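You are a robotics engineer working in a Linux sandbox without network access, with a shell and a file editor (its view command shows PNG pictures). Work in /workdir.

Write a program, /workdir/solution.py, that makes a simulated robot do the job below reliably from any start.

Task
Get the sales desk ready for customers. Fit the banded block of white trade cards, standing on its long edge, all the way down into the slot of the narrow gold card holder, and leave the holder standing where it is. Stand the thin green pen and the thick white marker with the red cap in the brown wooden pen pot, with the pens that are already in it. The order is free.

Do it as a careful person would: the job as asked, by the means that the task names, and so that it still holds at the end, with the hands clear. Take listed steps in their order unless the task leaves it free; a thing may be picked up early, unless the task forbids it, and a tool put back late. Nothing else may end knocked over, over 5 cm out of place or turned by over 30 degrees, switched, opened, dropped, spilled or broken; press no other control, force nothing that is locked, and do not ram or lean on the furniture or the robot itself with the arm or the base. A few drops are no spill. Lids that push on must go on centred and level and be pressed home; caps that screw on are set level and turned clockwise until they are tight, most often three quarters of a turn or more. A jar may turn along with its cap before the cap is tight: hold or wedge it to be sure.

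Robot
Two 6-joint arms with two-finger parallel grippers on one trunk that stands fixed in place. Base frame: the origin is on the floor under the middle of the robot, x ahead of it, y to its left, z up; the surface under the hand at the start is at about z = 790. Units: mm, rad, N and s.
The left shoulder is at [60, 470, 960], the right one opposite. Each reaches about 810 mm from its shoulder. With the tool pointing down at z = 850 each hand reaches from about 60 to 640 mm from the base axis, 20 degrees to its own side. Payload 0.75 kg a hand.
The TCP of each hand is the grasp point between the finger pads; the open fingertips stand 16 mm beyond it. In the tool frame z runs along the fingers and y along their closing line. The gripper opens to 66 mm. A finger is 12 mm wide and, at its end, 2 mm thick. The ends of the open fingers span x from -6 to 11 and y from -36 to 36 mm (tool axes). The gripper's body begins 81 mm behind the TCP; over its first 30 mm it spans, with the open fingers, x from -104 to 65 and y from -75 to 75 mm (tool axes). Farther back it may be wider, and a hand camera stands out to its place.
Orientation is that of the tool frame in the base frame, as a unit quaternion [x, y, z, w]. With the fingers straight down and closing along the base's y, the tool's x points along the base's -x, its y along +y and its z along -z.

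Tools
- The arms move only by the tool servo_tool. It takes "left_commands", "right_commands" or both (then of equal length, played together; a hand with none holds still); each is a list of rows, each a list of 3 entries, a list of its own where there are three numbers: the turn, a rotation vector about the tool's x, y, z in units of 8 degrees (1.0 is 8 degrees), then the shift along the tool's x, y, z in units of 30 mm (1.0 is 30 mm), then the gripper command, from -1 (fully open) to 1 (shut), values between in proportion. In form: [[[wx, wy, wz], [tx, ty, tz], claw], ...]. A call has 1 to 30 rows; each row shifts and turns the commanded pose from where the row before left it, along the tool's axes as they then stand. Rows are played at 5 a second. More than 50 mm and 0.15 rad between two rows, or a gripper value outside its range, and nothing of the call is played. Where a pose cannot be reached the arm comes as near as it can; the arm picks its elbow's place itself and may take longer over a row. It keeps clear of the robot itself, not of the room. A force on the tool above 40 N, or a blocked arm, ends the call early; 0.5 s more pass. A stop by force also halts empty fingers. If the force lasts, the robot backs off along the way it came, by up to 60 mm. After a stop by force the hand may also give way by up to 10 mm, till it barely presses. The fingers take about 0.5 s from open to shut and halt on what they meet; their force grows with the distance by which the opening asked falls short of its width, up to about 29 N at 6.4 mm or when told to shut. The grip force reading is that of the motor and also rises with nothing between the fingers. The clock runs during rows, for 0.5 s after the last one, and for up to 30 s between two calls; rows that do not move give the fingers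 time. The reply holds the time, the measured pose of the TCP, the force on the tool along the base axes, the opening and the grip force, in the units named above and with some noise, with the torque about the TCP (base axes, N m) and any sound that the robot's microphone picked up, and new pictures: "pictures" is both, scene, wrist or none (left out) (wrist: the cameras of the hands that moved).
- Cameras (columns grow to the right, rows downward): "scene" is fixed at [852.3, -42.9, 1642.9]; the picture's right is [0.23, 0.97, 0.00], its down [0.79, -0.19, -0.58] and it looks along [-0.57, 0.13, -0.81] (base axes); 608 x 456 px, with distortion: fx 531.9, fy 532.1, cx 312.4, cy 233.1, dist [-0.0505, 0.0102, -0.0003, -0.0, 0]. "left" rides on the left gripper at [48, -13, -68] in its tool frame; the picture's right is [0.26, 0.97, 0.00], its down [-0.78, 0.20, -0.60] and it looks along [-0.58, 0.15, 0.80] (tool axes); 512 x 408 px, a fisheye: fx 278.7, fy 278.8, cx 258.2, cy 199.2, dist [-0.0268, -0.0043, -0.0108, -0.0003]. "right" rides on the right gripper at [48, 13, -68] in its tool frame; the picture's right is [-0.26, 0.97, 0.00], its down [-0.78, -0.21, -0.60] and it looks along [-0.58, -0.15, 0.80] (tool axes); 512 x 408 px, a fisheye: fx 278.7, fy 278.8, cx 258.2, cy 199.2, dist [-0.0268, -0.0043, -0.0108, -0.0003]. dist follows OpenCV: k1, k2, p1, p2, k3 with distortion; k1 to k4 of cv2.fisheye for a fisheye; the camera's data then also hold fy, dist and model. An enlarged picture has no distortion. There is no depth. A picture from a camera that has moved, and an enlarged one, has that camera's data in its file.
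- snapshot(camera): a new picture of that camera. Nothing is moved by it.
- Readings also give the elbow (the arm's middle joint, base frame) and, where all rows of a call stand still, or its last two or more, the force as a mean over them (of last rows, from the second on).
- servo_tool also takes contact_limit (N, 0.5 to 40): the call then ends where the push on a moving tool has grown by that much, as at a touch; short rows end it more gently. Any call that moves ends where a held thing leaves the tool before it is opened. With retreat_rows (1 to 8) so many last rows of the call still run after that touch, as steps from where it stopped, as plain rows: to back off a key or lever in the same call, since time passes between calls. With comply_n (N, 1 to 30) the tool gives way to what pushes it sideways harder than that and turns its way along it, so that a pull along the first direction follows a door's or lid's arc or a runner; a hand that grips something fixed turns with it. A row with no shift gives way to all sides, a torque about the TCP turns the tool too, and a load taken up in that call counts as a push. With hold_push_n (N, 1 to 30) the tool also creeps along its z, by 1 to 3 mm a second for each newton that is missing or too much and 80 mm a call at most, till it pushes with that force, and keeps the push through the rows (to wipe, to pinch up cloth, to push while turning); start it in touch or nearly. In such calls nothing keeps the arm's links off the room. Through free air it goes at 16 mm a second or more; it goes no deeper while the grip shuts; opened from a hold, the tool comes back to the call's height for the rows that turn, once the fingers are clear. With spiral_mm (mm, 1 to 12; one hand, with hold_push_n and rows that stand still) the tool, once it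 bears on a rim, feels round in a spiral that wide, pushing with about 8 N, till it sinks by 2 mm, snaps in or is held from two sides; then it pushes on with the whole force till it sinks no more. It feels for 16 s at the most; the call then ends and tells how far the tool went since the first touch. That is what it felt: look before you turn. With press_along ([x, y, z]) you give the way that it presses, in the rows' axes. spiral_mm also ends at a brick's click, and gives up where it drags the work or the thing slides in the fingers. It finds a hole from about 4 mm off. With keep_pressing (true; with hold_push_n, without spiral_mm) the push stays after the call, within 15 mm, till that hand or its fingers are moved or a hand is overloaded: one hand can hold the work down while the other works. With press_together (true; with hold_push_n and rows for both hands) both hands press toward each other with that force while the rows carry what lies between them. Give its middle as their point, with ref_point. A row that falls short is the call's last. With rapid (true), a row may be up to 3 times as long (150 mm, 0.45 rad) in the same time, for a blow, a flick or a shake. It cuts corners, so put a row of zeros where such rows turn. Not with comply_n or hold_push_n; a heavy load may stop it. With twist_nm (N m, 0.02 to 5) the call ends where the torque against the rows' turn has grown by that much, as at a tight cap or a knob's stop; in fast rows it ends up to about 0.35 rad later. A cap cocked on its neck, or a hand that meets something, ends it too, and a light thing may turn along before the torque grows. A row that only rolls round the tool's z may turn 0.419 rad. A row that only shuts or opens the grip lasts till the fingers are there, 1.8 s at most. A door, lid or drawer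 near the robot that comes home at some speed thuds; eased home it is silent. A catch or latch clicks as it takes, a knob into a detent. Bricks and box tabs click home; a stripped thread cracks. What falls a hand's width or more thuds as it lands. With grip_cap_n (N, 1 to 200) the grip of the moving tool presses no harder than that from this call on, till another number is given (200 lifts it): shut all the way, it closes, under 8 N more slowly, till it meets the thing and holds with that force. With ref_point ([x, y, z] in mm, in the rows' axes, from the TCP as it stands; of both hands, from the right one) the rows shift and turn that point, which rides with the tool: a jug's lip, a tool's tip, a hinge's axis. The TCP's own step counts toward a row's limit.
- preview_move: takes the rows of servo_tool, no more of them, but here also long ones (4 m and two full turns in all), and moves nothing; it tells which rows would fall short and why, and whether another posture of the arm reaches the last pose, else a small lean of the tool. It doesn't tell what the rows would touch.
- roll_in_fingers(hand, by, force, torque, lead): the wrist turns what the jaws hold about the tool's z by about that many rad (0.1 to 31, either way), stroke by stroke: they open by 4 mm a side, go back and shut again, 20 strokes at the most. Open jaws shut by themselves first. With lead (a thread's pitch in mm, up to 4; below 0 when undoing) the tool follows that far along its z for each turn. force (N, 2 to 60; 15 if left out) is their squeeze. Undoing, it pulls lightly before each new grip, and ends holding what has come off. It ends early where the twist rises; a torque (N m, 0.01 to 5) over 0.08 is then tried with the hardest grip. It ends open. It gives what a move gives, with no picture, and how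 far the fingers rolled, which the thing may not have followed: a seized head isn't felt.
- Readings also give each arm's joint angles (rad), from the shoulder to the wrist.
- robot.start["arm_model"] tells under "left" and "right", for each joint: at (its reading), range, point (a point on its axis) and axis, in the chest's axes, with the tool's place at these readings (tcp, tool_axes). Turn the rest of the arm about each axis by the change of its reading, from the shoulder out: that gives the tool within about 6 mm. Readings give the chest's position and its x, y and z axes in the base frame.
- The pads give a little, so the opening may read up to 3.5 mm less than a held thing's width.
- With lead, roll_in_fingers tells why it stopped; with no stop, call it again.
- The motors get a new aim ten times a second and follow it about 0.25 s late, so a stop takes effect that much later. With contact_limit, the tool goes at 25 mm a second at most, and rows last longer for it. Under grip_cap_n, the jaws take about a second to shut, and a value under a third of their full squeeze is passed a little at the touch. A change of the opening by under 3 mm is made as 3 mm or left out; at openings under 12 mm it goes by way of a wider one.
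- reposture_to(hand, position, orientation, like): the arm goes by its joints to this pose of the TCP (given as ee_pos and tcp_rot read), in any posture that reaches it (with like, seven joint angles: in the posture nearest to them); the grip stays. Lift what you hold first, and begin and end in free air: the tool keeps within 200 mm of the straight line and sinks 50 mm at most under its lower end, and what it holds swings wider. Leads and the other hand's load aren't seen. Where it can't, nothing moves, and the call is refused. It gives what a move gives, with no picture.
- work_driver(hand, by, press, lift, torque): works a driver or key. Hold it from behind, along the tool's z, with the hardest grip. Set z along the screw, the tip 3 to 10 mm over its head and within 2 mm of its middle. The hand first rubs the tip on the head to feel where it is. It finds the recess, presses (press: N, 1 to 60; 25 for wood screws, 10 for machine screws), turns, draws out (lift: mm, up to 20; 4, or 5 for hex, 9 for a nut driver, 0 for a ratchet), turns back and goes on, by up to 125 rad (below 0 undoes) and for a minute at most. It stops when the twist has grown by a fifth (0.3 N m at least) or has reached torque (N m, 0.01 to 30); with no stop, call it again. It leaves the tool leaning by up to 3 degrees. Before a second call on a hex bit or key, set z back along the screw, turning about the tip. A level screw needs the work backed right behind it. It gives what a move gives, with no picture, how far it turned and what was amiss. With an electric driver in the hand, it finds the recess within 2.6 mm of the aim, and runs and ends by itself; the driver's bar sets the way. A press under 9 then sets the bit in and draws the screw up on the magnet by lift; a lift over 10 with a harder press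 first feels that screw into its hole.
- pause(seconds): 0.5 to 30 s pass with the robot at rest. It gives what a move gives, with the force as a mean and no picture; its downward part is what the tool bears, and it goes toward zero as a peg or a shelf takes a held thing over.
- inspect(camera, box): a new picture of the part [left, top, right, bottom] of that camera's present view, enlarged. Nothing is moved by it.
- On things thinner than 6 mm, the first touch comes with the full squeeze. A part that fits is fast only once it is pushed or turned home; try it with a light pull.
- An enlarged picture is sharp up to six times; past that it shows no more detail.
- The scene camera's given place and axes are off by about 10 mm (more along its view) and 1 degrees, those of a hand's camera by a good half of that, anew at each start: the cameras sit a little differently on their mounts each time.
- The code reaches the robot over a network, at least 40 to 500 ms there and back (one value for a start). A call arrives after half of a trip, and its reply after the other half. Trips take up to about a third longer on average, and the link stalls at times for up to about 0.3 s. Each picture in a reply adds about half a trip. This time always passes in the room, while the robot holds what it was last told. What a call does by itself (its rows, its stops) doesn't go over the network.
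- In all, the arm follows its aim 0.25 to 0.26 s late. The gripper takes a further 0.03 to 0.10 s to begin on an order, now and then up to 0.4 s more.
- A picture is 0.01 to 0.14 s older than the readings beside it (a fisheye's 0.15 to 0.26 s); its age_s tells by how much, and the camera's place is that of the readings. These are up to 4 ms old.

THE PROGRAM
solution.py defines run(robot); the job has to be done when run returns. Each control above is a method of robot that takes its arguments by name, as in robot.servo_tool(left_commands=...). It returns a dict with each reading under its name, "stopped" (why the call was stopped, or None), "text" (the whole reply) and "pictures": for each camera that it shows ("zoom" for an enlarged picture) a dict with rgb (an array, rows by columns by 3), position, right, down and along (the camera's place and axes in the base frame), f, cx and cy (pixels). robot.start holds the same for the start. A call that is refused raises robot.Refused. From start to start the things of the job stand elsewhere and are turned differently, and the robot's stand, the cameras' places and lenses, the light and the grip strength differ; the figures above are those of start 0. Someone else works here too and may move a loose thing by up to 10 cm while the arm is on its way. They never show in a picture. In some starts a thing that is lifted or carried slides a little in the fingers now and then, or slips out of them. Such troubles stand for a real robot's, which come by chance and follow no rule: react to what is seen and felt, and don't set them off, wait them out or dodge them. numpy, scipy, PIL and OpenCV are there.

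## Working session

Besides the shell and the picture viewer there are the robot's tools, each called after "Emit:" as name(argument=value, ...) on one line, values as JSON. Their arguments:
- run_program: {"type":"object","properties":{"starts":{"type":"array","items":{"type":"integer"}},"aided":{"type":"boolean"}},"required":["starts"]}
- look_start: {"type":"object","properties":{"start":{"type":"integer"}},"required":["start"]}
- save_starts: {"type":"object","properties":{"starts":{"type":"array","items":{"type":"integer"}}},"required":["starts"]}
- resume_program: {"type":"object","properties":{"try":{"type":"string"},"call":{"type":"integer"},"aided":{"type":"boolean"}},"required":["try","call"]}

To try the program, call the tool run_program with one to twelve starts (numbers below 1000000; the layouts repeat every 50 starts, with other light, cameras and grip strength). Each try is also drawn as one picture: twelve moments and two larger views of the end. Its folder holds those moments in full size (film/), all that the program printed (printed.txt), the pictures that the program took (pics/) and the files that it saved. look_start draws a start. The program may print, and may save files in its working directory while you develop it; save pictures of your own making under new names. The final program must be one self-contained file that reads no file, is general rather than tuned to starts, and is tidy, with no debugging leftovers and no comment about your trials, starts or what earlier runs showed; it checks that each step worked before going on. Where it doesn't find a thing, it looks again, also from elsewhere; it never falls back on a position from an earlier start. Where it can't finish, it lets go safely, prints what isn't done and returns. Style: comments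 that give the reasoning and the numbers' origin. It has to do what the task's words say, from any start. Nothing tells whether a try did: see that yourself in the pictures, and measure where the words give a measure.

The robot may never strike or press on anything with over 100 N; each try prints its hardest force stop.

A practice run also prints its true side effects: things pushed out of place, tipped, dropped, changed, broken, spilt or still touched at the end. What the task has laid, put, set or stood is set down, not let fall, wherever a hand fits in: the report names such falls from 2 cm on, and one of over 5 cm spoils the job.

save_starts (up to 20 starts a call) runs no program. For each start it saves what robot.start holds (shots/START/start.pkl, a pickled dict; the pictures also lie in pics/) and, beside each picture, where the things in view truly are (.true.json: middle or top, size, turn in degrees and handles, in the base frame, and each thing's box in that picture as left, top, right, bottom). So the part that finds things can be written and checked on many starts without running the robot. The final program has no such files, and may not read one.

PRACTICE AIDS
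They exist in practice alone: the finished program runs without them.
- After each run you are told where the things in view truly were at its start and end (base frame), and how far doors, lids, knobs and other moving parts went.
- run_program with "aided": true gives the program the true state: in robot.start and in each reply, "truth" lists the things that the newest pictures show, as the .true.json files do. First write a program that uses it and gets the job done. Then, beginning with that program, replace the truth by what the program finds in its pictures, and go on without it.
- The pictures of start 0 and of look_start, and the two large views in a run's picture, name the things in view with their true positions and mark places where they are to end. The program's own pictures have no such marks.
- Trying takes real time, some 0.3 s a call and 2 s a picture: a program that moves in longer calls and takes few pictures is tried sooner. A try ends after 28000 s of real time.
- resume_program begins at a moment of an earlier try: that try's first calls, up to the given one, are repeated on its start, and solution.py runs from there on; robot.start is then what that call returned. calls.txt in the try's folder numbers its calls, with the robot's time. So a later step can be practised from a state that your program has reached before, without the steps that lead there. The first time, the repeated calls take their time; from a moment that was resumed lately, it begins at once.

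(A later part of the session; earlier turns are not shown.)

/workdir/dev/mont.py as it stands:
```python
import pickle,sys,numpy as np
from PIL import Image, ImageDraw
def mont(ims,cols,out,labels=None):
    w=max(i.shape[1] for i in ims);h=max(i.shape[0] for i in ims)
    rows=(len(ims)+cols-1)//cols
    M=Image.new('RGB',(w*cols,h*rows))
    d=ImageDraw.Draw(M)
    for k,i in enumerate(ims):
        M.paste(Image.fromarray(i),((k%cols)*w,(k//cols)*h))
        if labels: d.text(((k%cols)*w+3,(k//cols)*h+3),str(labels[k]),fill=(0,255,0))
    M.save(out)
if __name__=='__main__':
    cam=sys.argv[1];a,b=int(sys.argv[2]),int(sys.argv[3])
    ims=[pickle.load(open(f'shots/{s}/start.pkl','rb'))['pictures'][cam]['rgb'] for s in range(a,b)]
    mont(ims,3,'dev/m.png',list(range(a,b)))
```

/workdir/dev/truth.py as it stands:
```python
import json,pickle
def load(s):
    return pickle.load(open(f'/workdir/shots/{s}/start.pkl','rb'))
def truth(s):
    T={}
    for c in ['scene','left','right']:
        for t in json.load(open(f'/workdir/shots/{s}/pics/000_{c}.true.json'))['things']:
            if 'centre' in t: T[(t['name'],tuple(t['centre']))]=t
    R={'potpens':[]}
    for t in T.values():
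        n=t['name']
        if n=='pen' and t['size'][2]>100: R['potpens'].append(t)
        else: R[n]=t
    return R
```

View /workdir/dev/m2.png

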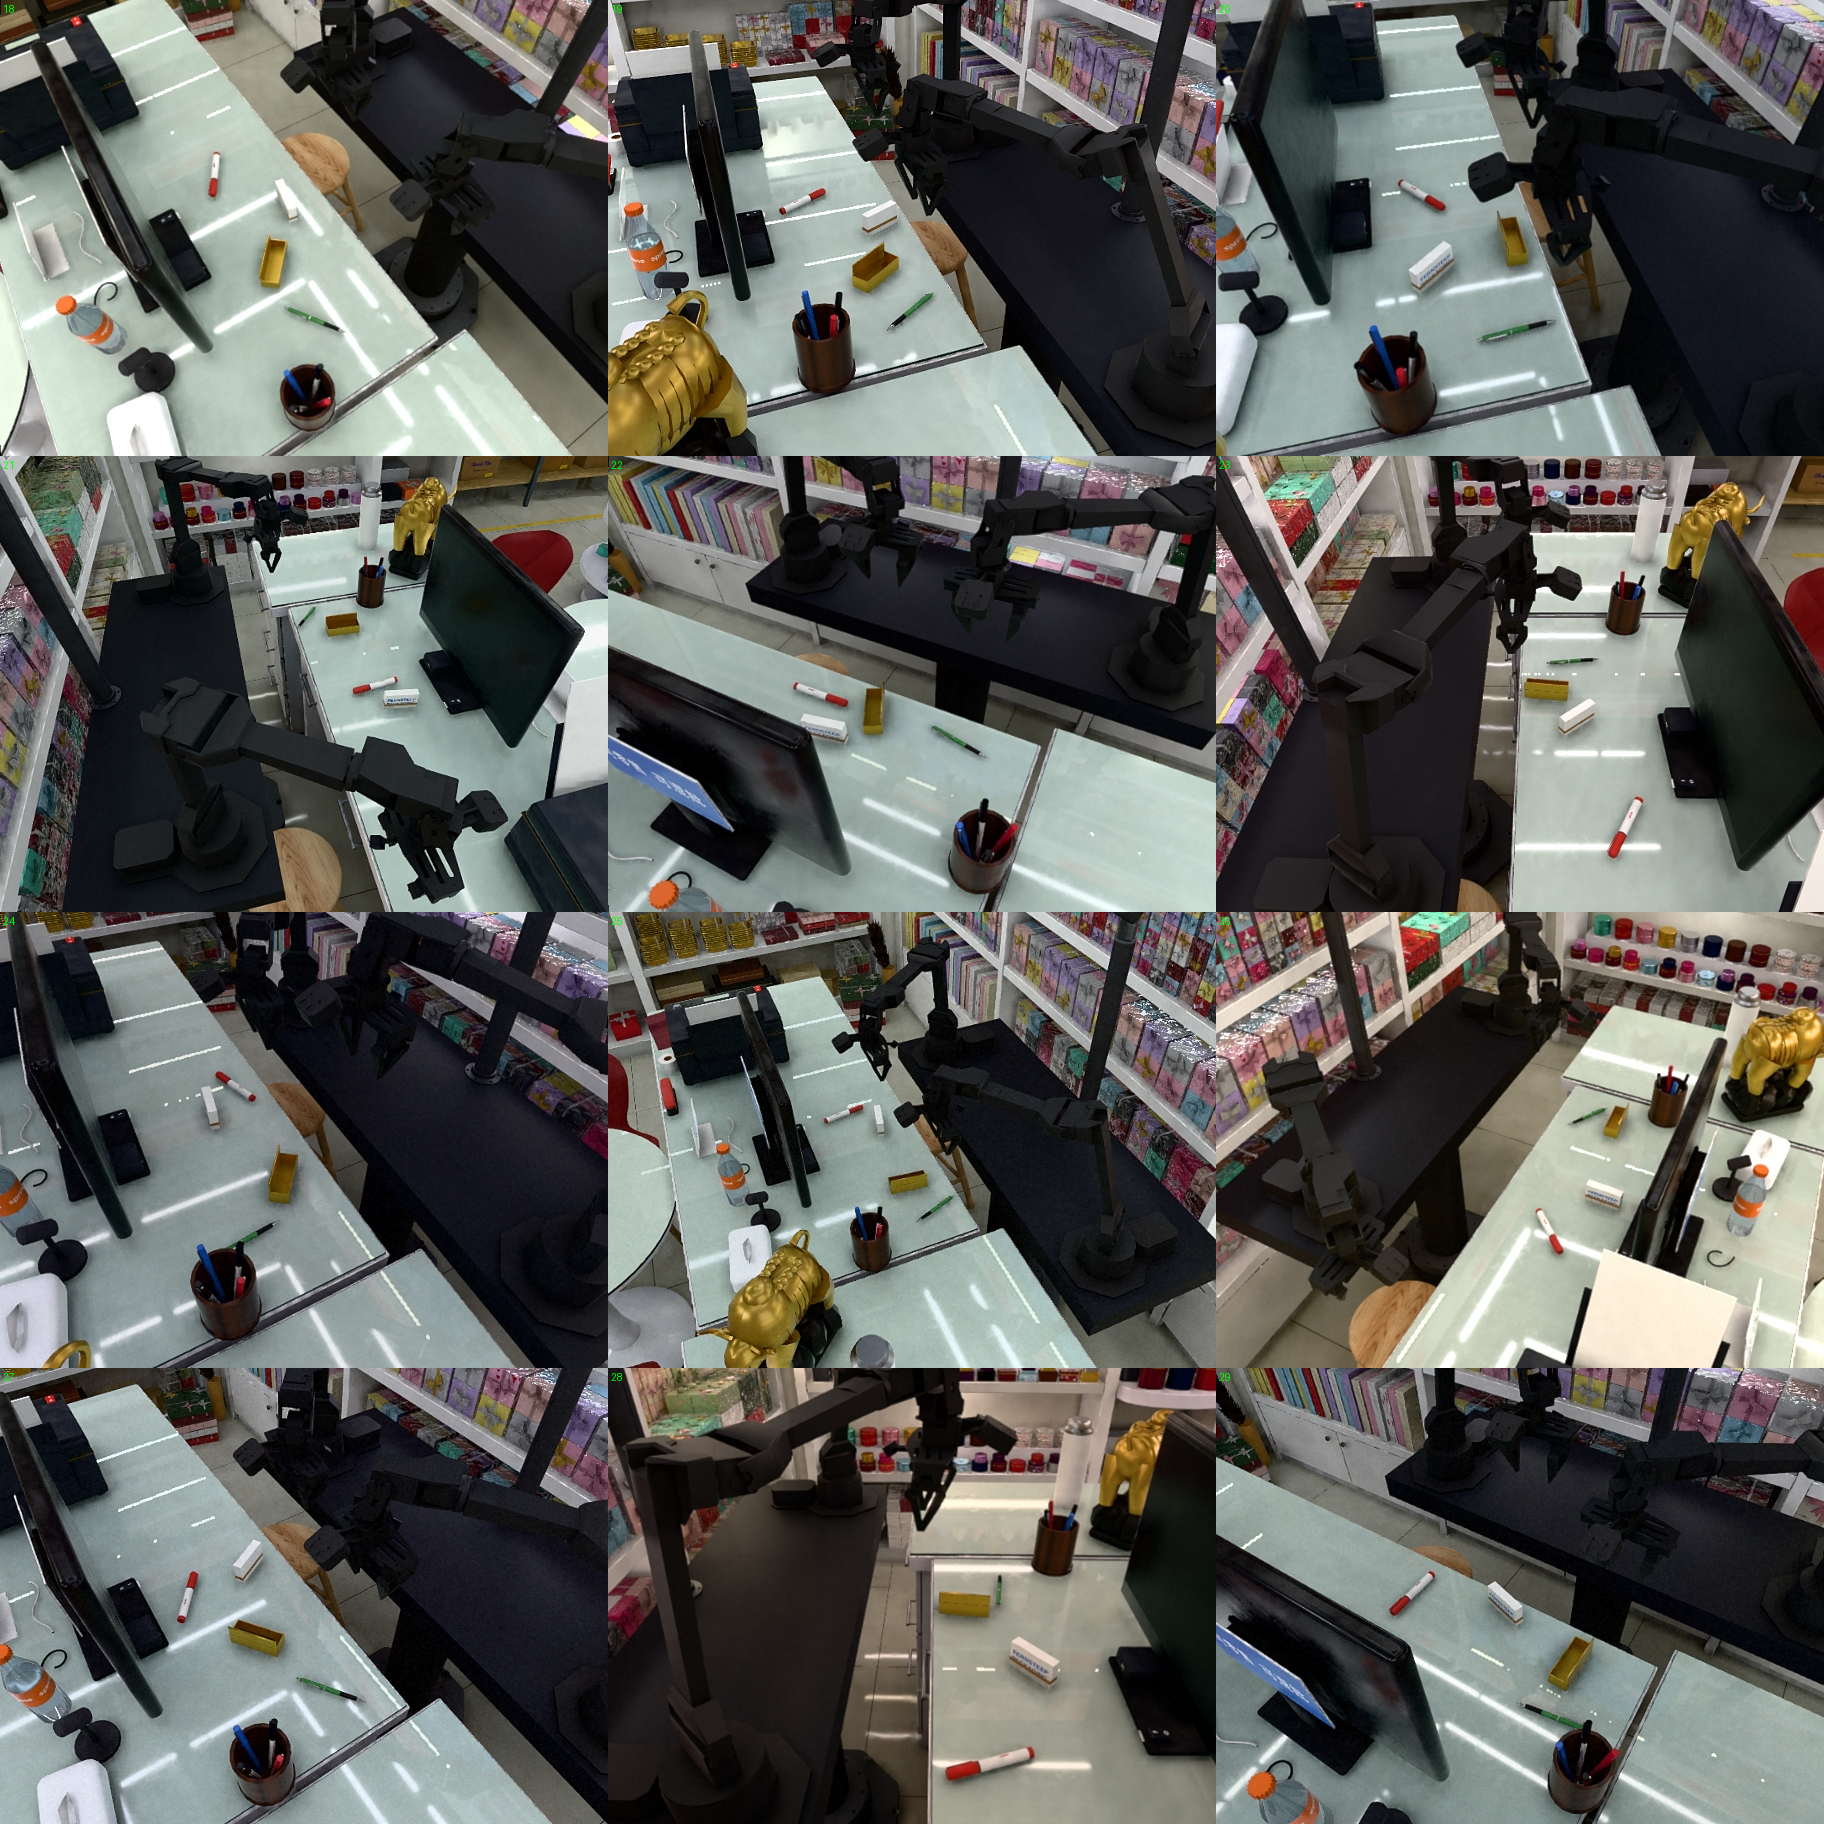

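```bash
cd /workdir; python3 - <<'E'
import sys;sys.path.insert(0,'dev')
from truth import *
for s in range(13,30):
    T=truth(s);d=load(s)
    f=lambda n:(f"{int(T[n]['centre'][0])},{int(T[n]['centre'][1])}@{T[n].get('yaw',0):.0f}" if n in T else '-').ljust(15)
    print(str(s).ljust(2),'cards',f('banded trade cards'),'hold',f('card holder'),'mark',f('marker pen'),'pen',f('pen'),'pot',f('pen pot'),'mon',f('monitor'),len(T['potpens']))
for s in range(30):
    d=load(s); print(s,d['left_ee_pos'],d['left_tcp_rot'],d['right_ee_pos'],d['right_tcp_rot'], d['pictures']['scene']['f'],d['pictures']['left']['f'],d['pictures']['left']['rgb'].shape)
for s in range(4):
    T=truth(s);p=T['pen pot']['centre']
    print([(t['centre'][0]-p[0],t['centre'][1]-p[1],t['yaw'],t['tilt'],t['foot_top_z'][1]) for t in T['potpens']])
E
python3 dev/mont.py left 0 9; cp dev/m.png dev/m0.png
```

```text
13 cards 489,-48@-28     hold 483,42@28       mark 597,-249@43     pen 512,182@126     pot -               mon -               1
14 cards 512,-115@176    hold 458,73@-93      mark 514,-320@-148   pen 481,276@-8      pot -               mon -               3
15 cards 512,-170@145    hold 548,136@-173    mark 437,-331@137    pen 384,204@-153    pot 613,250@90      mon 730,-200@-90    4
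16 cards 386,-43@-72     hold 409,135@15      mark 446,-270@115    pen 401,251@-121    pot 562,300@90      mon 680,-150@-90    4
17 cards 495,-90@35      hold 536,40@-48      mark 412,-320@-169   pen 392,124@170     pot -               mon -               3
18 cards 465,-163@-101   hold 570,-40@-131    mark 570,-347@60     pen 564,117@124     pot 663,250@90      mon -               4
19 cards 346,-199@25     hold 407,-23@-145    mark 496,-366@-152   pen 376,105@31      pot 563,200@90      mon 680,-250@-90    4
20 cards 540,9@-141      hold 379,-35@-91     mark 541,-221@128    pen 415,165@-176    pot 613,250@90      mon 730,-200@-90    4
21 cards 580,-190@-10    hold 518,159@-3      mark 537,-108@-173   pen 417,255@-131    pot 663,300@90      mon -               4
22 cards 496,-130@100    hold 401,-67@26      mark 409,-203@92     pen 392,124@80      pot 613,250@90      mon -               4
23 cards 408,-68@-142    hold 340,29@174      mark 489,-322@-120   pen 411,140@6       pot 562,300@90      mon 680,-150@-90    4
24 cards 430,-202@-100   hold 368,50@-127     mark 343,-272@-71    pen 487,142@-173    pot 563,250@90      mon 680,-200@-90    4
25 cards 377,-252@77     hold 389,14@-7       mark 463,-349@-171   pen 353,125@19      pot 563,200@90      mon 680,-250@-90    4
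26 cards 615,-140@0      hold 546,150@-88     mark 532,-287@-43    pen 460,149@-122    pot 663,250@90      mon -               4
27 cards 410,-239@31     hold 492,-49@-54     mark 566,-236@-126   pen 431,127@126     pot 613,200@90      mon 730,-250@-90    4
28 cards 503,-180@-47    hold 391,12@172      mark 410,-379@-162   pen 474,89@82       pot 613,200@90      mon 730,-250@-90    4
29 cards 366,-100@72     hold 416,84@-2       mark 434,-300@-1     pen 528,105@-82     pot 613,200@90      mon -               4
0 [368.5, 199.0, 1031.0] [0.0, 1.0, 0.004, -0.004] [326.1, -138.5, 1031.0] [0.0, 1.0, -0.004, -0.004] 531.9 278.7 (408, 512, 3)
1 [330.9, 126.7, 1056.4] [0.001, 1.0, 0.004, -0.004] [271.3, -102.4, 1058.6] [-0.001, 1.0, -0.005, -0.003] 468.1 278.7 (408, 512, 3)
2 [331.7, 123.6, 1030.6] [0.001, 1.0, 0.005, -0.004] [265.4, -117.6, 1076.0] [-0.001, 1.0, -0.005, -0.002] 487.3 278.7 (408, 512, 3)
3 [358.1, 216.5, 1030.9] [0.001, 1.0, 0.004, -0.004] [279.0, -80.5, 1084.9] [0.0, 1.0, -0.006, -0.003] 496.9 278.7 (408, 512, 3)
4 [342.2, 92.0, 1029.6] [0.0, 1.0, 0.006, -0.004] [310.3, -170.9, 1105.4] [-0.001, 1.0, -0.004, -0.002] 513.4 278.7 (408, 512, 3)
5 [340.7, 95.5, 1030.0] [0.0, 1.0, 0.005, -0.005] [317.7, -156.7, 1081.0] [0.0, 1.0, -0.004, -0.002] 467.0 278.7 (408, 512, 3)
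6 [308.9, 174.1, 1122.1] [0.0, 1.0, 0.004, -0.002] [275.4, -90.7, 1058.1] [0.0, 1.0, -0.005, -0.003] 586.7 278.7 (408, 512, 3)
7 [331.4, 126.4, 1030.2] [0.001, 1.0, 0.006, -0.003] [306.0, -178.2, 1091.2] [0.0, 1.0, -0.004, -0.004] 433.3 278.7 (408, 512, 3)
8 [326.8, 136.6, 1030.9] [0.0, 1.0, 0.005, -0.003] [331.5, -124.2, 1030.7] [-0.001, 1.0, -0.005, -0.004] 469.0 278.7 (408, 512, 3)
9 [348.3, 231.5, 1081.8] [0.0, 1.0, 0.003, -0.003] [281.4, -71.6, 1081.5] [-0.001, 1.0, -0.004, -0.004] 492.5 278.7 (408, 512, 3)
10 [321.5, 148.8, 1030.9] [0.0, 1.0, 0.005, -0.004] [333.2, -119.9, 1030.6] [-0.001, 1.0, -0.005, -0.004] 586.7 278.7 (408, 512, 3)
11 [344.5, 83.9, 1030.6] [0.0, 1.0, 0.005, -0.003] [358.5, -214.9, 1058.5] [-0.002, 1.0, -0.004, -0.004] 586.7 278.7 (408, 512, 3)
12 [323.5, 144.2, 1030.3] [0.001, 1.0, 0.005, -0.004] [304.6, -181.8, 1071.3] [-0.001, 1.0, -0.002, -0.003] 465.8 278.7 (408, 512, 3)
13 [262.7, 124.0, 1085.6] [0.0, 1.0, 0.005, -0.003] [327.1, -134.7, 1030.8] [-0.001, 1.0, -0.005, -0.004] 534.4 278.7 (408, 512, 3)
14 [263.1, 122.4, 1072.4] [0.001, 1.0, 0.005, -0.003] [282.1, -66.9, 1074.0] [-0.001, 1.0, -0.005, -0.004] 492.7 278.7 (408, 512, 3)
15 [311.3, 169.3, 1059.9] [0.0, 1.0, 0.004, -0.004] [338.7, -102.0, 1029.7] [-0.001, 1.0, -0.005, -0.005] 474.3 278.7 (408, 512, 3)
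16 [285.5, 210.6, 1123.2] [0.0, 1.0, 0.004, -0.003] [338.8, -102.0, 1030.6] [-0.001, 1.0, -0.005, -0.003] 463.3 278.7 (408, 512, 3)
17 [258.8, 131.8, 1111.3] [0.0, 1.0, 0.005, -0.004] [269.3, -107.5, 1100.3] [-0.001, 1.0, -0.004, -0.003] 486.4 278.7 (408, 512, 3)
18 [321.9, 148.4, 1031.2] [0.0, 1.0, 0.004, -0.003] [323.5, -145.2, 1050.7] [0.0, 1.0, -0.005, -0.003] 442.6 278.7 (408, 512, 3)
19 [345.6, 77.7, 1029.2] [0.001, 1.0, 0.006, -0.005] [344.7, -237.1, 1084.2] [-0.001, 1.0, -0.003, -0.004] 586.7 278.7 (408, 512, 3)
20 [370.5, 194.5, 1030.9] [0.001, 1.0, 0.004, -0.004] [337.1, -108.0, 1050.4] [-0.001, 1.0, -0.005, -0.004] 488.6 278.7 (408, 512, 3)
21 [304.6, 180.8, 1070.6] [0.001, 1.0, 0.004, -0.003] [361.4, -674.3, 1051.2] [0.0, 1.0, 0.009, -0.015] 413.8 278.7 (408, 512, 3)
22 [326.0, 138.8, 1054.2] [0.0, 1.0, 0.004, -0.003] [273.2, -97.2, 1061.5] [-0.001, 1.0, -0.005, -0.003] 444.1 278.7 (408, 512, 3)
23 [263.5, 121.2, 1092.3] [0.0, 1.0, 0.004, -0.004] [278.4, -81.3, 1070.5] [0.0, 1.0, -0.005, -0.003] 434.2 278.7 (408, 512, 3)
24 [262.9, 123.1, 1101.8] [0.0, 1.0, 0.006, -0.003] [331.5, -123.4, 1030.5] [-0.001, 1.0, -0.004, -0.003] 451.7 278.7 (408, 512, 3)
25 [334.3, 117.7, 1030.7] [0.0, 1.0, 0.005, -0.003] [381.9, -225.5, 1031.7] [0.0, 1.0, -0.003, -0.004] 586.7 278.7 (408, 512, 3)
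26 [332.7, 121.7, 1030.8] [0.001, 1.0, 0.004, -0.004] [336.9, -705.3, 1017.0] [0.001, 1.0, 0.01, -0.014] 586.7 278.7 (408, 512, 3)
27 [340.4, 99.0, 1030.5] [0.0, 1.0, 0.005, -0.003] [320.0, -151.5, 1031.2] [-0.001, 1.0, -0.003, -0.004] 454.7 278.7 (408, 512, 3)
28 [336.7, 109.5, 1030.8] [0.001, 1.0, 0.003, -0.002] [311.3, -170.5, 1101.5] [0.0, 1.0, -0.004, -0.002] 485.8 278.7 (408, 512, 3)
29 [336.6, 110.7, 1030.5] [0.001, 1.0, 0.004, -0.004] [271.7, -101.6, 1094.8] [-0.001, 1.0, -0.004, -0.004] 467.2 278.7 (408, 512, 3)
[(-25.0, -10.0, -157.0, 11, 945.0), (-11.0, 24.0, 113.0, 11, 945.0), (10.0, -24.0, -67.0, 11, 945.0), (24.0, 10.0, 23.0, 11, 945.0)]
[(-25.0, -10.0, -157.0, 11, 945.0), (10.0, -24.0, -67.0, 11, 945.0), (-11.0, 24.0, 113.0, 11, 945.0), (24.0, 10.0, 23.0, 11, 945.0)]
[(-25.0, -10.0, -157.0, 11, 945.0), (-11.0, 24.0, 113.0, 11, 945.0), (10.0, -24.0, -67.0, 11, 945.0), (24.0, 10.0, 23.0, 11, 945.0)]
[(-25.0, -10.0, -157.0, 11, 945.0), (-11.0, 24.0, 113.0, 11, 945.0), (10.0, -24.0, -67.0, 11, 945.0), (24.0, 10.0, 23.0, 11, 945.0)]
```

View /workdir/dev/m0.png

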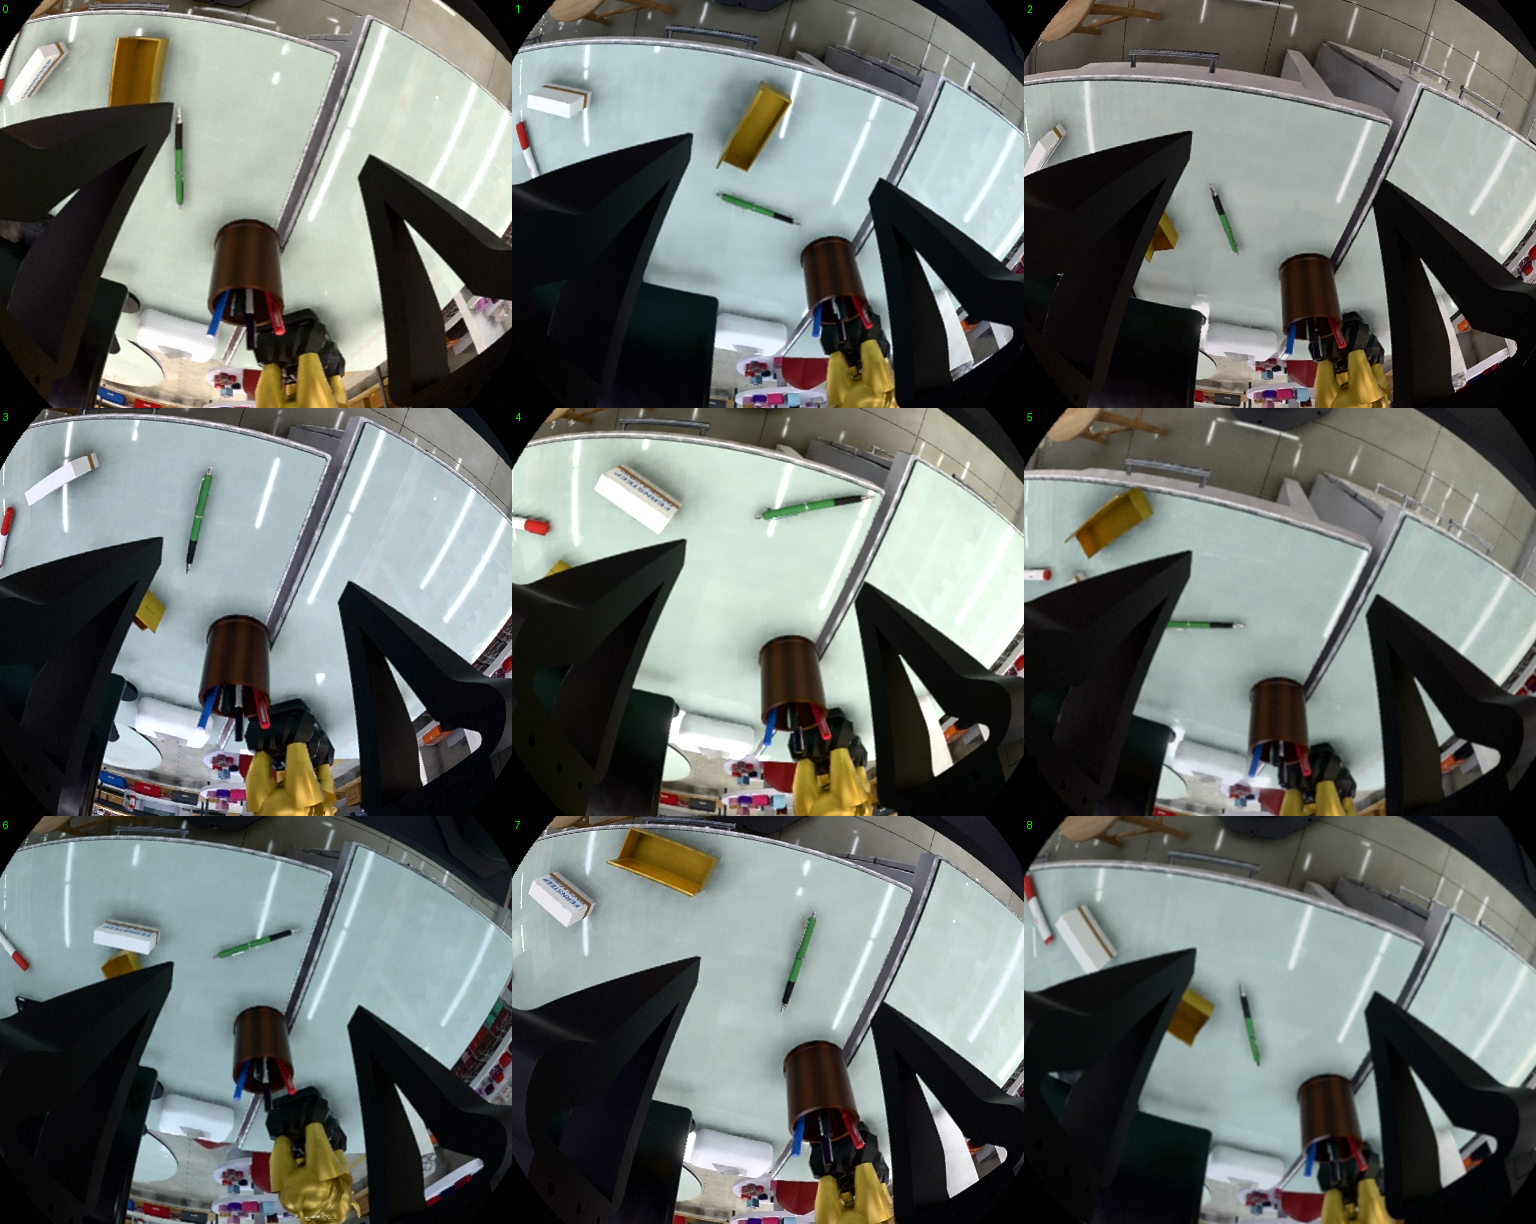

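```bash
cd /workdir; cat > solution.py <<'E'
import numpy as np, pickle, os, sys, time
from scipy.spatial.transform import Rotation as Rot
LOG=[]
def run(robot):
    print(os.getcwd(), os.listdir('.'), os.path.exists('/workdir/dev'), sys.version)
    print([a for a in dir(robot) if not a.startswith('_')])
    print(robot.start.keys())
    def call(name,**k):
        r=getattr(robot,name)(**k); LOG.append((name,k,r)); return r
    for box in [(280,240,360,330),(190,265,262,340),(130,270,195,360),(325,290,400,380),(400,310,520,420)]:
        r=call('inspect',camera='scene',box=list(box))
        print(r['text'],{k:(v if k!='rgb' else v.shape) for k,v in r['pictures']['zoom'].items()})
    r=call('inspect',camera='left',box=[90,20,190,120])
    print(r['text'],{k:(v if k!='rgb' else v.shape) for k,v in r['pictures']['zoom'].items()})
    Z=[[0,0,0],[0,0,0],-1]
    for i in range(3):
        r=call('servo_tool',left_commands=[Z]*2); print(r['left_ee_pos'],r['left_tcp_rot'],r['t'])
    print(r['text'])
    for d in [(0,0,1),(0,0,-1),(1,0,0),(-1,0,0),(0,1,0),(0,-1,0),(0,0,.1),(0,0,.1),(0,0,-.1),(0,0,-.1),(0,0,-.1),(0,.05,0),(0,.05,0),(0,.05,0),(0,-.05,0),(0,-.05,0),(0,-.05,0)]:
        r=call('servo_tool',left_commands=[[[0,0,0],list(d),-1]]); print(d,r['left_ee_pos'],r['left_tcp_rot'],r['t'],r['left_ft_force'])
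        r=call('servo_tool',left_commands=[Z]*2); print('   ',r['left_ee_pos'],r['left_tcp_rot'],r['t'],r['left_ft_force'])
    for g in [-1,-0.5,0,0.4,0.7,1]:
        r=call('servo_tool',left_commands=[[[0,0,0],[0,0,0],g]]*4,right_commands=[[[0,0,0],[0,0,0],g]]*4,pictures='both'); print(g,r['left_finger_gap'],r['right_finger_gap'],r['left_grip_force'],r['t'],r['pictures'].keys())
    r=call('preview_move',left_commands=[[[0,0,0],[-20,0,0],-1]]); print(r)
    pickle.dump(LOG,open('log.pkl','wb'))
E
```

```text
(no output)
```

Emit:
run_program(starts=[0], aided=true)

```text
start 0: the program ran to its end; ended at 67 s after 50 calls; force stops 0; side effects: none; picture: runs/003_start0/film.png
truly, at the start (base frame, mm): banded trade cards middle [399.0, -84.0, 817.0], turned 134.0 degrees; card holder middle [404.0, 76.0, 817.0], turned -180.0 degrees; pen middle [499.0, 135.0, 795.0], turned -172.0 degrees; marker pen middle [389.0, -195.0, 799.0], turned -22.0 degrees; pen middle [588.0, 240.0, 871.0], turned -157.0 degrees; pen middle [602.0, 274.0, 871.0], turned 113.0 degrees; pen middle [623.0, 226.0, 871.0], turned -67.0 degrees; pen pot middle [613.0, 250.0, 847.0], turned 90.0 degrees; pen middle [637.0, 260.0, 871.0], turned 23.0 degrees; monitor middle [730.0, -200.0, 995.0], turned -90.0 degrees; desk cash drawer middle [465.0, -22.0, 651.0], slid to 0.0 (shut 0.0, open 304.0); monitor power switch middle [675.0, -280.0, 807.0], turned to -7.0 degrees (shut -7.0, open 7.0)
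truly, at the end (base frame, mm): banded trade cards middle [399.0, -84.0, 817.0], turned 134.0 degrees; card holder middle [404.0, 76.0, 817.0], turned -180.0 degrees; pen middle [499.0, 135.0, 795.0], turned -172.0 degrees; pen pot top [613.0, 250.0, 796.0], turned 90.0 degrees; marker pen middle [389.0, -195.0, 799.0], turned -22.0 degrees; pen middle [588.0, 240.0, 871.0], turned -157.0 degrees; pen middle [602.0, 274.0, 871.0], turned 113.0 degrees; pen middle [623.0, 226.0, 871.0], turned -67.0 degrees; pen pot middle [613.0, 250.0, 847.0], turned 90.0 degrees; pen middle [637.0, 260.0, 871.0], turned 23.0 degrees; monitor middle [730.0, -200.0, 995.0], turned -90.0 degrees; desk cash drawer middle [465.0, -22.0, 651.0], slid to 0.0 (shut 0.0, open 304.0); monitor power switch middle [675.0, -280.0, 807.0], turned to -7.0 degrees (shut -7.0, open 7.0)
truly, parts that move: desk cash drawer slides from 0 (shut) to 304 (open) mm: 0 at the start, 0 to 0 on the way, 0 at the end; monitor power switch turns from -7 (shut) to 7 (open) degrees: -7 at the start, -7 to -7 on the way, -7 at the end
_keys(['scene', 'right', 'left'])
0 33.0 33.0 0.0 57.5 dict_keys(['scene', 'right', 'left'])
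0.4 19.9 19.9 0.0 60.0 dict_keys(['scene', 'right', 'left'])
0.7 10.1 10.1 0.1 62.8 dict_keys(['scene', 'right', 'left'])
1 0.0 0.0 22.5 65.3 dict_keys(['scene', 'right', 'left'])
{'stopped': None, 'text': 'left hand would fall short: row 1 (row 1: the arm is stretched; short by 443.0 mm and 0.0 rad; no clear posture reaches the last pose from here)', 'left hand would fall short': 'row 1 (row 1: the arm is stretched; short by 443.0 mm and 0.0 rad; no clear posture reaches the last pose from here)', 'truth': [{'name': 'banded trade cards', 'centre': [399.0, -84.0, 817.0], 'size': [90.0, 20.0, 54.0], 'yaw': 134.0, 'tilt': 0, 'foot_top_z': [790.0, 844.0]}, {'name': 'card holder', 'centre': [404.0, 76.0, 817.0], 'size': [105.0, 40.0, 55.0], 'yaw': -180.0, 'tilt': 0, 'foot_top_z': [790.0, 845.0]}, {'name': 'pen', 'centre': [499.0, 135.0, 795.0], 'size': [142.0, 12.0, 10.0], 'yaw': -172.0, 'tilt': 0, 'foot_top_z': [790.0, 800.0]}, {'name': 'pen pot', 'top': [613.0, 250.0, 796.0], 'size': [56.0, 56.0], 'yaw': 90.0}, {'name': 'marker pen', 'centre': [389.0, -195.0, 799.0], 'size': [135.0, 20.0, 18.0], 'yaw': -22.0, 'tilt': 0, 'foot_top_z': [790.0, 808.0]}, {'name': 'pen', 'centre': [588.0, 240.0, 871.0], 'size': [11.0, 11.0, 150.0], 'yaw': -157.0, 'tilt': 11, 'foot_top_z': [796.0, 945.0]}, {'name': 'pen', 'centre': [602.0, 274.0, 871.0], 'size': [11.0, 11.0, 150.0], 'yaw': 113.0, 'tilt': 11, 'foot_top_z': [796.0, 945.0]}, {'name': 'pen', 'centre': [623.0, 226.0, 871.0], 'size': [11.0, 11.0, 150.0], 'yaw': -67.0, 'tilt': 11, 'foot_top_z': [796.0, 945.0]}, {'name': 'pen pot', 'centre': [613.0, 250.0, 847.0], 'size': [96.0, 96.0, 115.0], 'yaw': 90.0, 'tilt': 0, 'foot_top_z': [790.0, 905.0]}, {'name': 'pen', 'centre': [637.0, 260.0, 871.0], 'size': [11.0, 11.0, 150.0], 'yaw': 23.0,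 'tilt': 11, 'foot_top_z': [796.0, 945.0]}, {'name': 'monitor', 'centre': [730.0, -200.0, 995.0], 'size': [550.0, 160.0, 410.0], 'yaw': -90.0, 'tilt': 0, 'foot_top_z': [790.0, 1200.0]}, {'name': 'desk cash drawer', 'centre': [465.0, -22.0, 651.0], 'handles': [[308.0, -22.0, 685.0]], 'moves': 'slides', 'axis': [-1.0, 0.0, 0.0], 'now': 0.0, 'shut_open': [0.0, 304.0]}, {'name': 'monitor power switch', 'centre': [675.0, -280.0, 807.0], 'handles': [[664.0, -280.0, 812.0]], 'moves': 'turns', 'axis': [0.0, -1.0, 0.0], 'pivot': [675.0, -280.0, 805.0], 'now': -7.0, 'shut_open': [-7.0, 7.0]}], 'pictures': {}}
```

```bash
cd /workdir; ls -R runs/003_start0 | head -50; head -c 11000 runs/003_start0/printed.txt | cut -c1-420
```

```text
runs/003_start0:
calls.txt
film
film.png
log.pkl
pics
printed.txt
solution.py

runs/003_start0/film:
00_0s.png
01_5s.png
02_16s.png
03_21s.png
04_33s.png
05_38s.png
06_49s.png
07_52s.png
08_58s.png
09_60s.png
10_65s.png
11_67s.png

runs/003_start0/pics:
000_left.json
000_left.png
000_right.json
000_right.png
000_scene.json
000_scene.png
001_zoom.json
001_zoom.png
002_zoom.json
002_zoom.png
003_zoom.json
003_zoom.png
004_zoom.json
004_zoom.png
005_zoom.json
005_zoom.png
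006_zoom.json
006_zoom.png
053_left.json
053_left.png
053_right.json
053_right.png
053_scene.json
053_scene.png
054_left.json
054_left.png
/workdir/runs/003_start0 ['.link', 'solution.py', 'printed.txt', 'pics'] True 3.13.15 (main, Aug  5 2026, 12:25:43) [GCC 15.3.0]
['Refused', 'start']
dict_keys(['stopped', 'text', 't', 'left_ee_pos', 'left_tcp_rot', 'left_ft_force', 'left_ft_torque', 'left_finger_gap', 'left_grip_force', 'left_joint angles', 'left_elbow', 'right_ee_pos', 'right_tcp_rot', 'right_ft_force', 'right_ft_torque', 'right_finger_gap', 'right_grip_force', 'right_joint angles', 'right_elbow', 'chest position', 'chest axes', 'truth', 'pictures', 'arm_model'])
5.04 times; it has an f, cx and cy of its own {'position': array([ 852.3,  -42.9, 1642.9]), 'right': array([0.2306, 0.973 , 0.    ]), 'down': array([ 0.7921, -0.1877, -0.5808]), 'along': array([-0.5651,  0.1339, -0.814 ]), 'f': 2679.8, 'cx': 265.5, 'cy': -34.9, 'age_s': 0.04, 'rgb': (454, 608, 3)}
6.02 times; it has an f, cx and cy of its own {'position': array([ 852.3,  -42.9, 1642.9]), 'right': array([0.2306, 0.973 , 0.    ]), 'down': array([ 0.7921, -0.1877, -0.5808]), 'along': array([-0.5651,  0.1339, -0.814 ]), 'f': 3203.3, 'cx': 826.0, 'cy': -192.3, 'age_s': 0.043, 'rgb': (454, 608, 3)}
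4.99 times; it has an f, cx and cy of its own {'position': array([ 852.3,  -42.9, 1642.9]), 'right': array([0.2306, 0.973 , 0.    ]), 'down': array([ 0.7921, -0.1877, -0.5808]), 'along': array([-0.5651,  0.1339, -0.814 ]), 'f': 2655.0, 'cx': 1056.9, 'cy': -184.7, 'age_s': 0.03, 'rgb': (454, 608, 3)}
5.01 times; it has an f, cx and cy of its own {'position': array([ 852.3,  -42.9, 1642.9]), 'right': array([0.2306, 0.973 , 0.    ]), 'down': array([ 0.7921, -0.1877, -0.5808]), 'along': array([-0.5651,  0.1339, -0.814 ]), 'f': 2664.9, 'cx': 51.6, 'cy': -285.3, 'age_s': 0.047, 'rgb': (454, 608, 3)}
4.04 times; it has an f, cx and cy of its own {'position': array([ 852.3,  -42.9, 1642.9]), 'right': array([0.2306, 0.973 , 0.    ]), 'down': array([ 0.7921, -0.1877, -0.5808]), 'along': array([-0.5651,  0.1339, -0.814 ]), 'f': 2149.9, 'cx': -298.9, 'cy': -311.5, 'age_s': 0.02, 'rgb': (454, 608, 3)}
2.88 times; it has an f, cx and cy of its own {'position': array([ 322.2,  185.7, 1098.4]), 'right': array([-0.255 ,  0.9669,  0.01  ]), 'down': array([0.7811, 0.1999, 0.5915]), 'along': array([ 0.5699,  0.1586, -0.8062]), 'f': 801.8, 'cx': 712.4, 'cy': 751.9, 'age_s': 0.194, 'rgb': (512, 512, 3)}
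[368.4, 199.0, 1031.0] [0.001, 1.0, 0.004, -0.003] 5.0
[368.4, 199.0, 1031.0] [0.001, 1.0, 0.004, -0.003] 6.4
[368.4, 199.0, 1031.0] [0.001, 1.0, 0.004, -0.003] 7.7
t: 7.7
left_ee_pos: [368.4, 199.0, 1031.0]
left_tcp_rot: [0.001, 1.0, 0.004, -0.003]
left_ft_force: [0.0, 0.1, -0.4]
left_mean force: [0.24, -0.14, -0.07]
left_ft_torque: [-0.08, -0.02, 0.0]
left_finger_gap: 65.9
left_grip_force: 0.1
left_joint angles: [0.721, 0.183, 0.0, 1.433, -0.002, 1.538, 0.721]
left_elbow: [144.9, 394.8, 1243.9]
right_ee_pos: [326.0, -138.7, 1030.9]
right_tcp_rot: [0.0, 1.0, -0.005, -0.004]
right_ft_force: [0.3, 0.4, -0.1]
right_mean force: [0.04, -0.18, -0.15]
right_ft_torque: [0.04, -0.09, 0.04]
right_finger_gap: 65.9
right_grip_force: 0.1
right_joint angles: [0.895, 0.236, 0.0, 1.36, 0.002, 1.56, 0.894]
right_elbow: [139.8, -369.9, 1238.0]
left joints allow a turn about the tool's z of: [3.665, -2.269]
chest position: [-0.0, -0.2, 960.1]
chest axes: [[1.0, 0.0, 0.0], [0.0, 1.0, 0.0], [0.0, 0.0, 1.0]]
(0, 0, 1) [368.1, 199.5, 1007.1] [0.0, 1.0, 0.002, -0.001] 8.9 [3.3, -3.2, 6.5]
    [368.3, 199.6, 1005.5] [0.0, 1.0, 0.002, -0.001] 10.2 [3.3, -0.9, 6.2]
(0, 0, -1) [367.5, 199.8, 1027.4] [0.001, 1.0, 0.006, -0.006] 11.3 [-7.4, 6.1, -7.5]
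    [367.6, 199.4, 1028.7] [0.001, 1.0, 0.006, -0.005] 12.7 [-6.4, 6.0, -6.8]
(1, 0, 0) [341.8, 197.6, 1025.2] [0.0, 1.0, 0.011, -0.01] 13.8 [12.3, -11.2, 4.5]
    [340.7, 197.7, 1025.2] [0.0, 1.0, 0.011, -0.01] 15.1 [11.9, -11.4, 3.5]
(-1, 0, 0) [365.6, 198.3, 1033.9] [0.001, 1.0, 0.002, -0.001] 16.3 [-11.5, 9.7, -7.1]
    [367.1, 198.0, 1034.5] [0.001, 1.0, 0.002, -0.001] 17.6 [-12.7, 10.1, -5.6]
(0, 1, 0) [369.9, 225.7, 1024.5] [0.0, 1.0, 0.01, -0.012] 18.8 [14.1, -10.8, 4.7]
    [369.5, 226.9, 1024.1] [0.001, 1.0, 0.01, -0.012] 20.1 [12.8, -11.6, 5.5]
(0, -1, 0) [367.3, 203.7, 1033.1] [0.0, 1.0, 0.002, -0.001] 21.4 [-11.5, 10.4, -7.3]
    [367.6, 202.6, 1033.4] [0.0, 1.0, 0.002, -0.001] 22.8 [-11.8, 9.8, -6.8]
(0, 0, 0.1) [367.6, 202.1, 1033.4] [0.0, 1.0, 0.001, 0.0] 23.9 [-1.7, 2.7, 2.9]
    [367.7, 202.1, 1033.0] [0.001, 1.0, 0.002, 0.0] 25.4 [-2.1, 3.6, 2.7]
(0, 0, 0.1) [368.3, 201.1, 1032.4] [0.0, 1.0, 0.0, 0.002] 26.5 [2.4, -1.3, 7.1]
    [368.2, 201.1, 1031.9] [0.001, 1.0, 0.0, 0.001] 27.9 [1.9, -1.0, 6.5]
(0, 0, -0.1) [368.3, 200.9, 1031.2] [0.001, 1.0, 0.001, 0.0] 29.0 [-9.2, 8.2, -4.8]
    [368.4, 200.8, 1031.3] [0.001, 1.0, 0.001, 0.0] 30.3 [-8.8, 8.5, -4.1]
(0, 0, -0.1) [368.2, 200.9, 1033.2] [0.0, 1.0, 0.002, -0.001] 31.5 [-10.7, 11.6, -7.9]
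    [368.2, 200.7, 1033.4] [0.001, 1.0, 0.002, -0.001] 32.8 [-10.6, 10.1, -5.8]
(0, 0, -0.1) [367.7, 200.9, 1036.0] [0.001, 1.0, 0.003, -0.002] 34.0 [-11.4, 9.7, -6.7]
    [367.8, 200.8, 1036.4] [0.001, 1.0, 0.003, -0.002] 35.3 [-11.1, 9.5, -6.5]
(0, 0.05, 0) [367.9, 200.7, 1036.5] [0.001, 1.0, 0.003, -0.002] 36.4 [-2.8, 2.2, 0.3]
    [367.9, 200.7, 1036.4] [0.001, 1.0, 0.003, -0.002] 37.9 [-2.6, 1.5, -0.1]
(0, 0.05, 0) [368.2, 201.0, 1036.4] [0.0, 1.0, 0.003, -0.002] 39.0 [-3.7, 2.2, -1.4]
    [368.2, 201.1, 1036.3] [0.0, 1.0, 0.003, -0.002] 40.4 [-3.4, 2.2, -0.2]
(0, 0.05, 0) [368.7, 201.8, 1036.2] [0.0, 1.0, 0.003, -0.002] 41.5 [4.5, -4.4, 4.5]
    [368.7, 202.0, 1035.9] [0.0, 1.0, 0.004, -0.003] 42.9 [4.5, -4.5, 3.2]
(0, -0.05, 0) [368.6, 202.1, 1035.7] [0.0, 1.0, 0.004, -0.003] 44.0 [2.0, -1.4, 1.9]
    [368.6, 202.2, 1035.6] [0.0, 1.0, 0.004, -0.003] 45.4 [1.1, -0.6, 2.8]
(0, -0.05, 0) [368.6, 202.2, 1035.5] [0.0, 1.0, 0.004, -0.003] 46.5 [-4.4, 4.0, -2.4]
    [368.6, 202.1, 1035.5] [0.0, 1.0, 0.004, -0.003] 47.9 [-3.9, 4.9, -1.8]
(0, -0.05, 0) [368.2, 201.1, 1036.3] [0.0, 1.0, 0.004, -0.003] 49.1 [-11.4, 10.7, -7.3]
    [368.3, 200.9, 1036.4] [0.001, 1.0, 0.002, -0.002] 50.4 [-7.2, 7.6, -3.8]
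-1 65.9 65.9 0.1 52.2 dict_keys(['scene', 'right', 'left'])
-0.5 50.0 50.0 0.0 54.8 dict_keys(['scene', 'right', 'left'])
0 33.0 33.0 0.0 57.5 dict_keys(['scene', 'right', 'left'])
0.4 19.9 19.9 0.0 60.0 dict_keys(['scene', 'right', 'left'])
0.7 10.1 10.1 0.1 62.8 dict_keys(['scene', 'right', 'left'])
1 0.0 0.0 22.5 65.3 dict_keys(['scene', 'right', 'left'])
{'stopped': None, 'text': 'left hand would fall short: row 1 (row 1: the arm is stretched; short by 443.0 mm and 0.0 rad; no clear posture reaches the last pose from here)', 'left hand would fall short': 'row 1 (row 1: the arm is stretched; short by 443.0 mm and 0.0 rad; no clear posture reaches the last pose from here)', 'truth': [{'name': 'banded trade cards', 'centre': [399.0, -84.0, 817.0], 'size': [90.0, 20.0, 5
```

```bash
cd /workdir; cat > dev/mf.py <<'E'
import sys,numpy as np,os
from PIL import Image
sys.path.insert(0,'/workdir/dev')
from mont import mont
cols=int(sys.argv[1]); sc=float(sys.argv[2]); fs=sys.argv[3:]
ims=[]
for f in fs:
    i=Image.open(f).convert('RGB'); i=i.resize((int(i.width*sc),int(i.height*sc)),Image.LANCZOS); ims.append(np.array(i))
mont(ims,cols,'/workdir/dev/m.png',[os.path.basename(f) for f in fs])
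E
python3 dev/mf.py 3 1 runs/003_start0/pics/00[1-6]_zoom.png; cp dev/m.png dev/m0.png; python3 dev/mf.py 3 1 runs/003_start0/pics/05[3-8]_left.png
```

```text
(no output)
```

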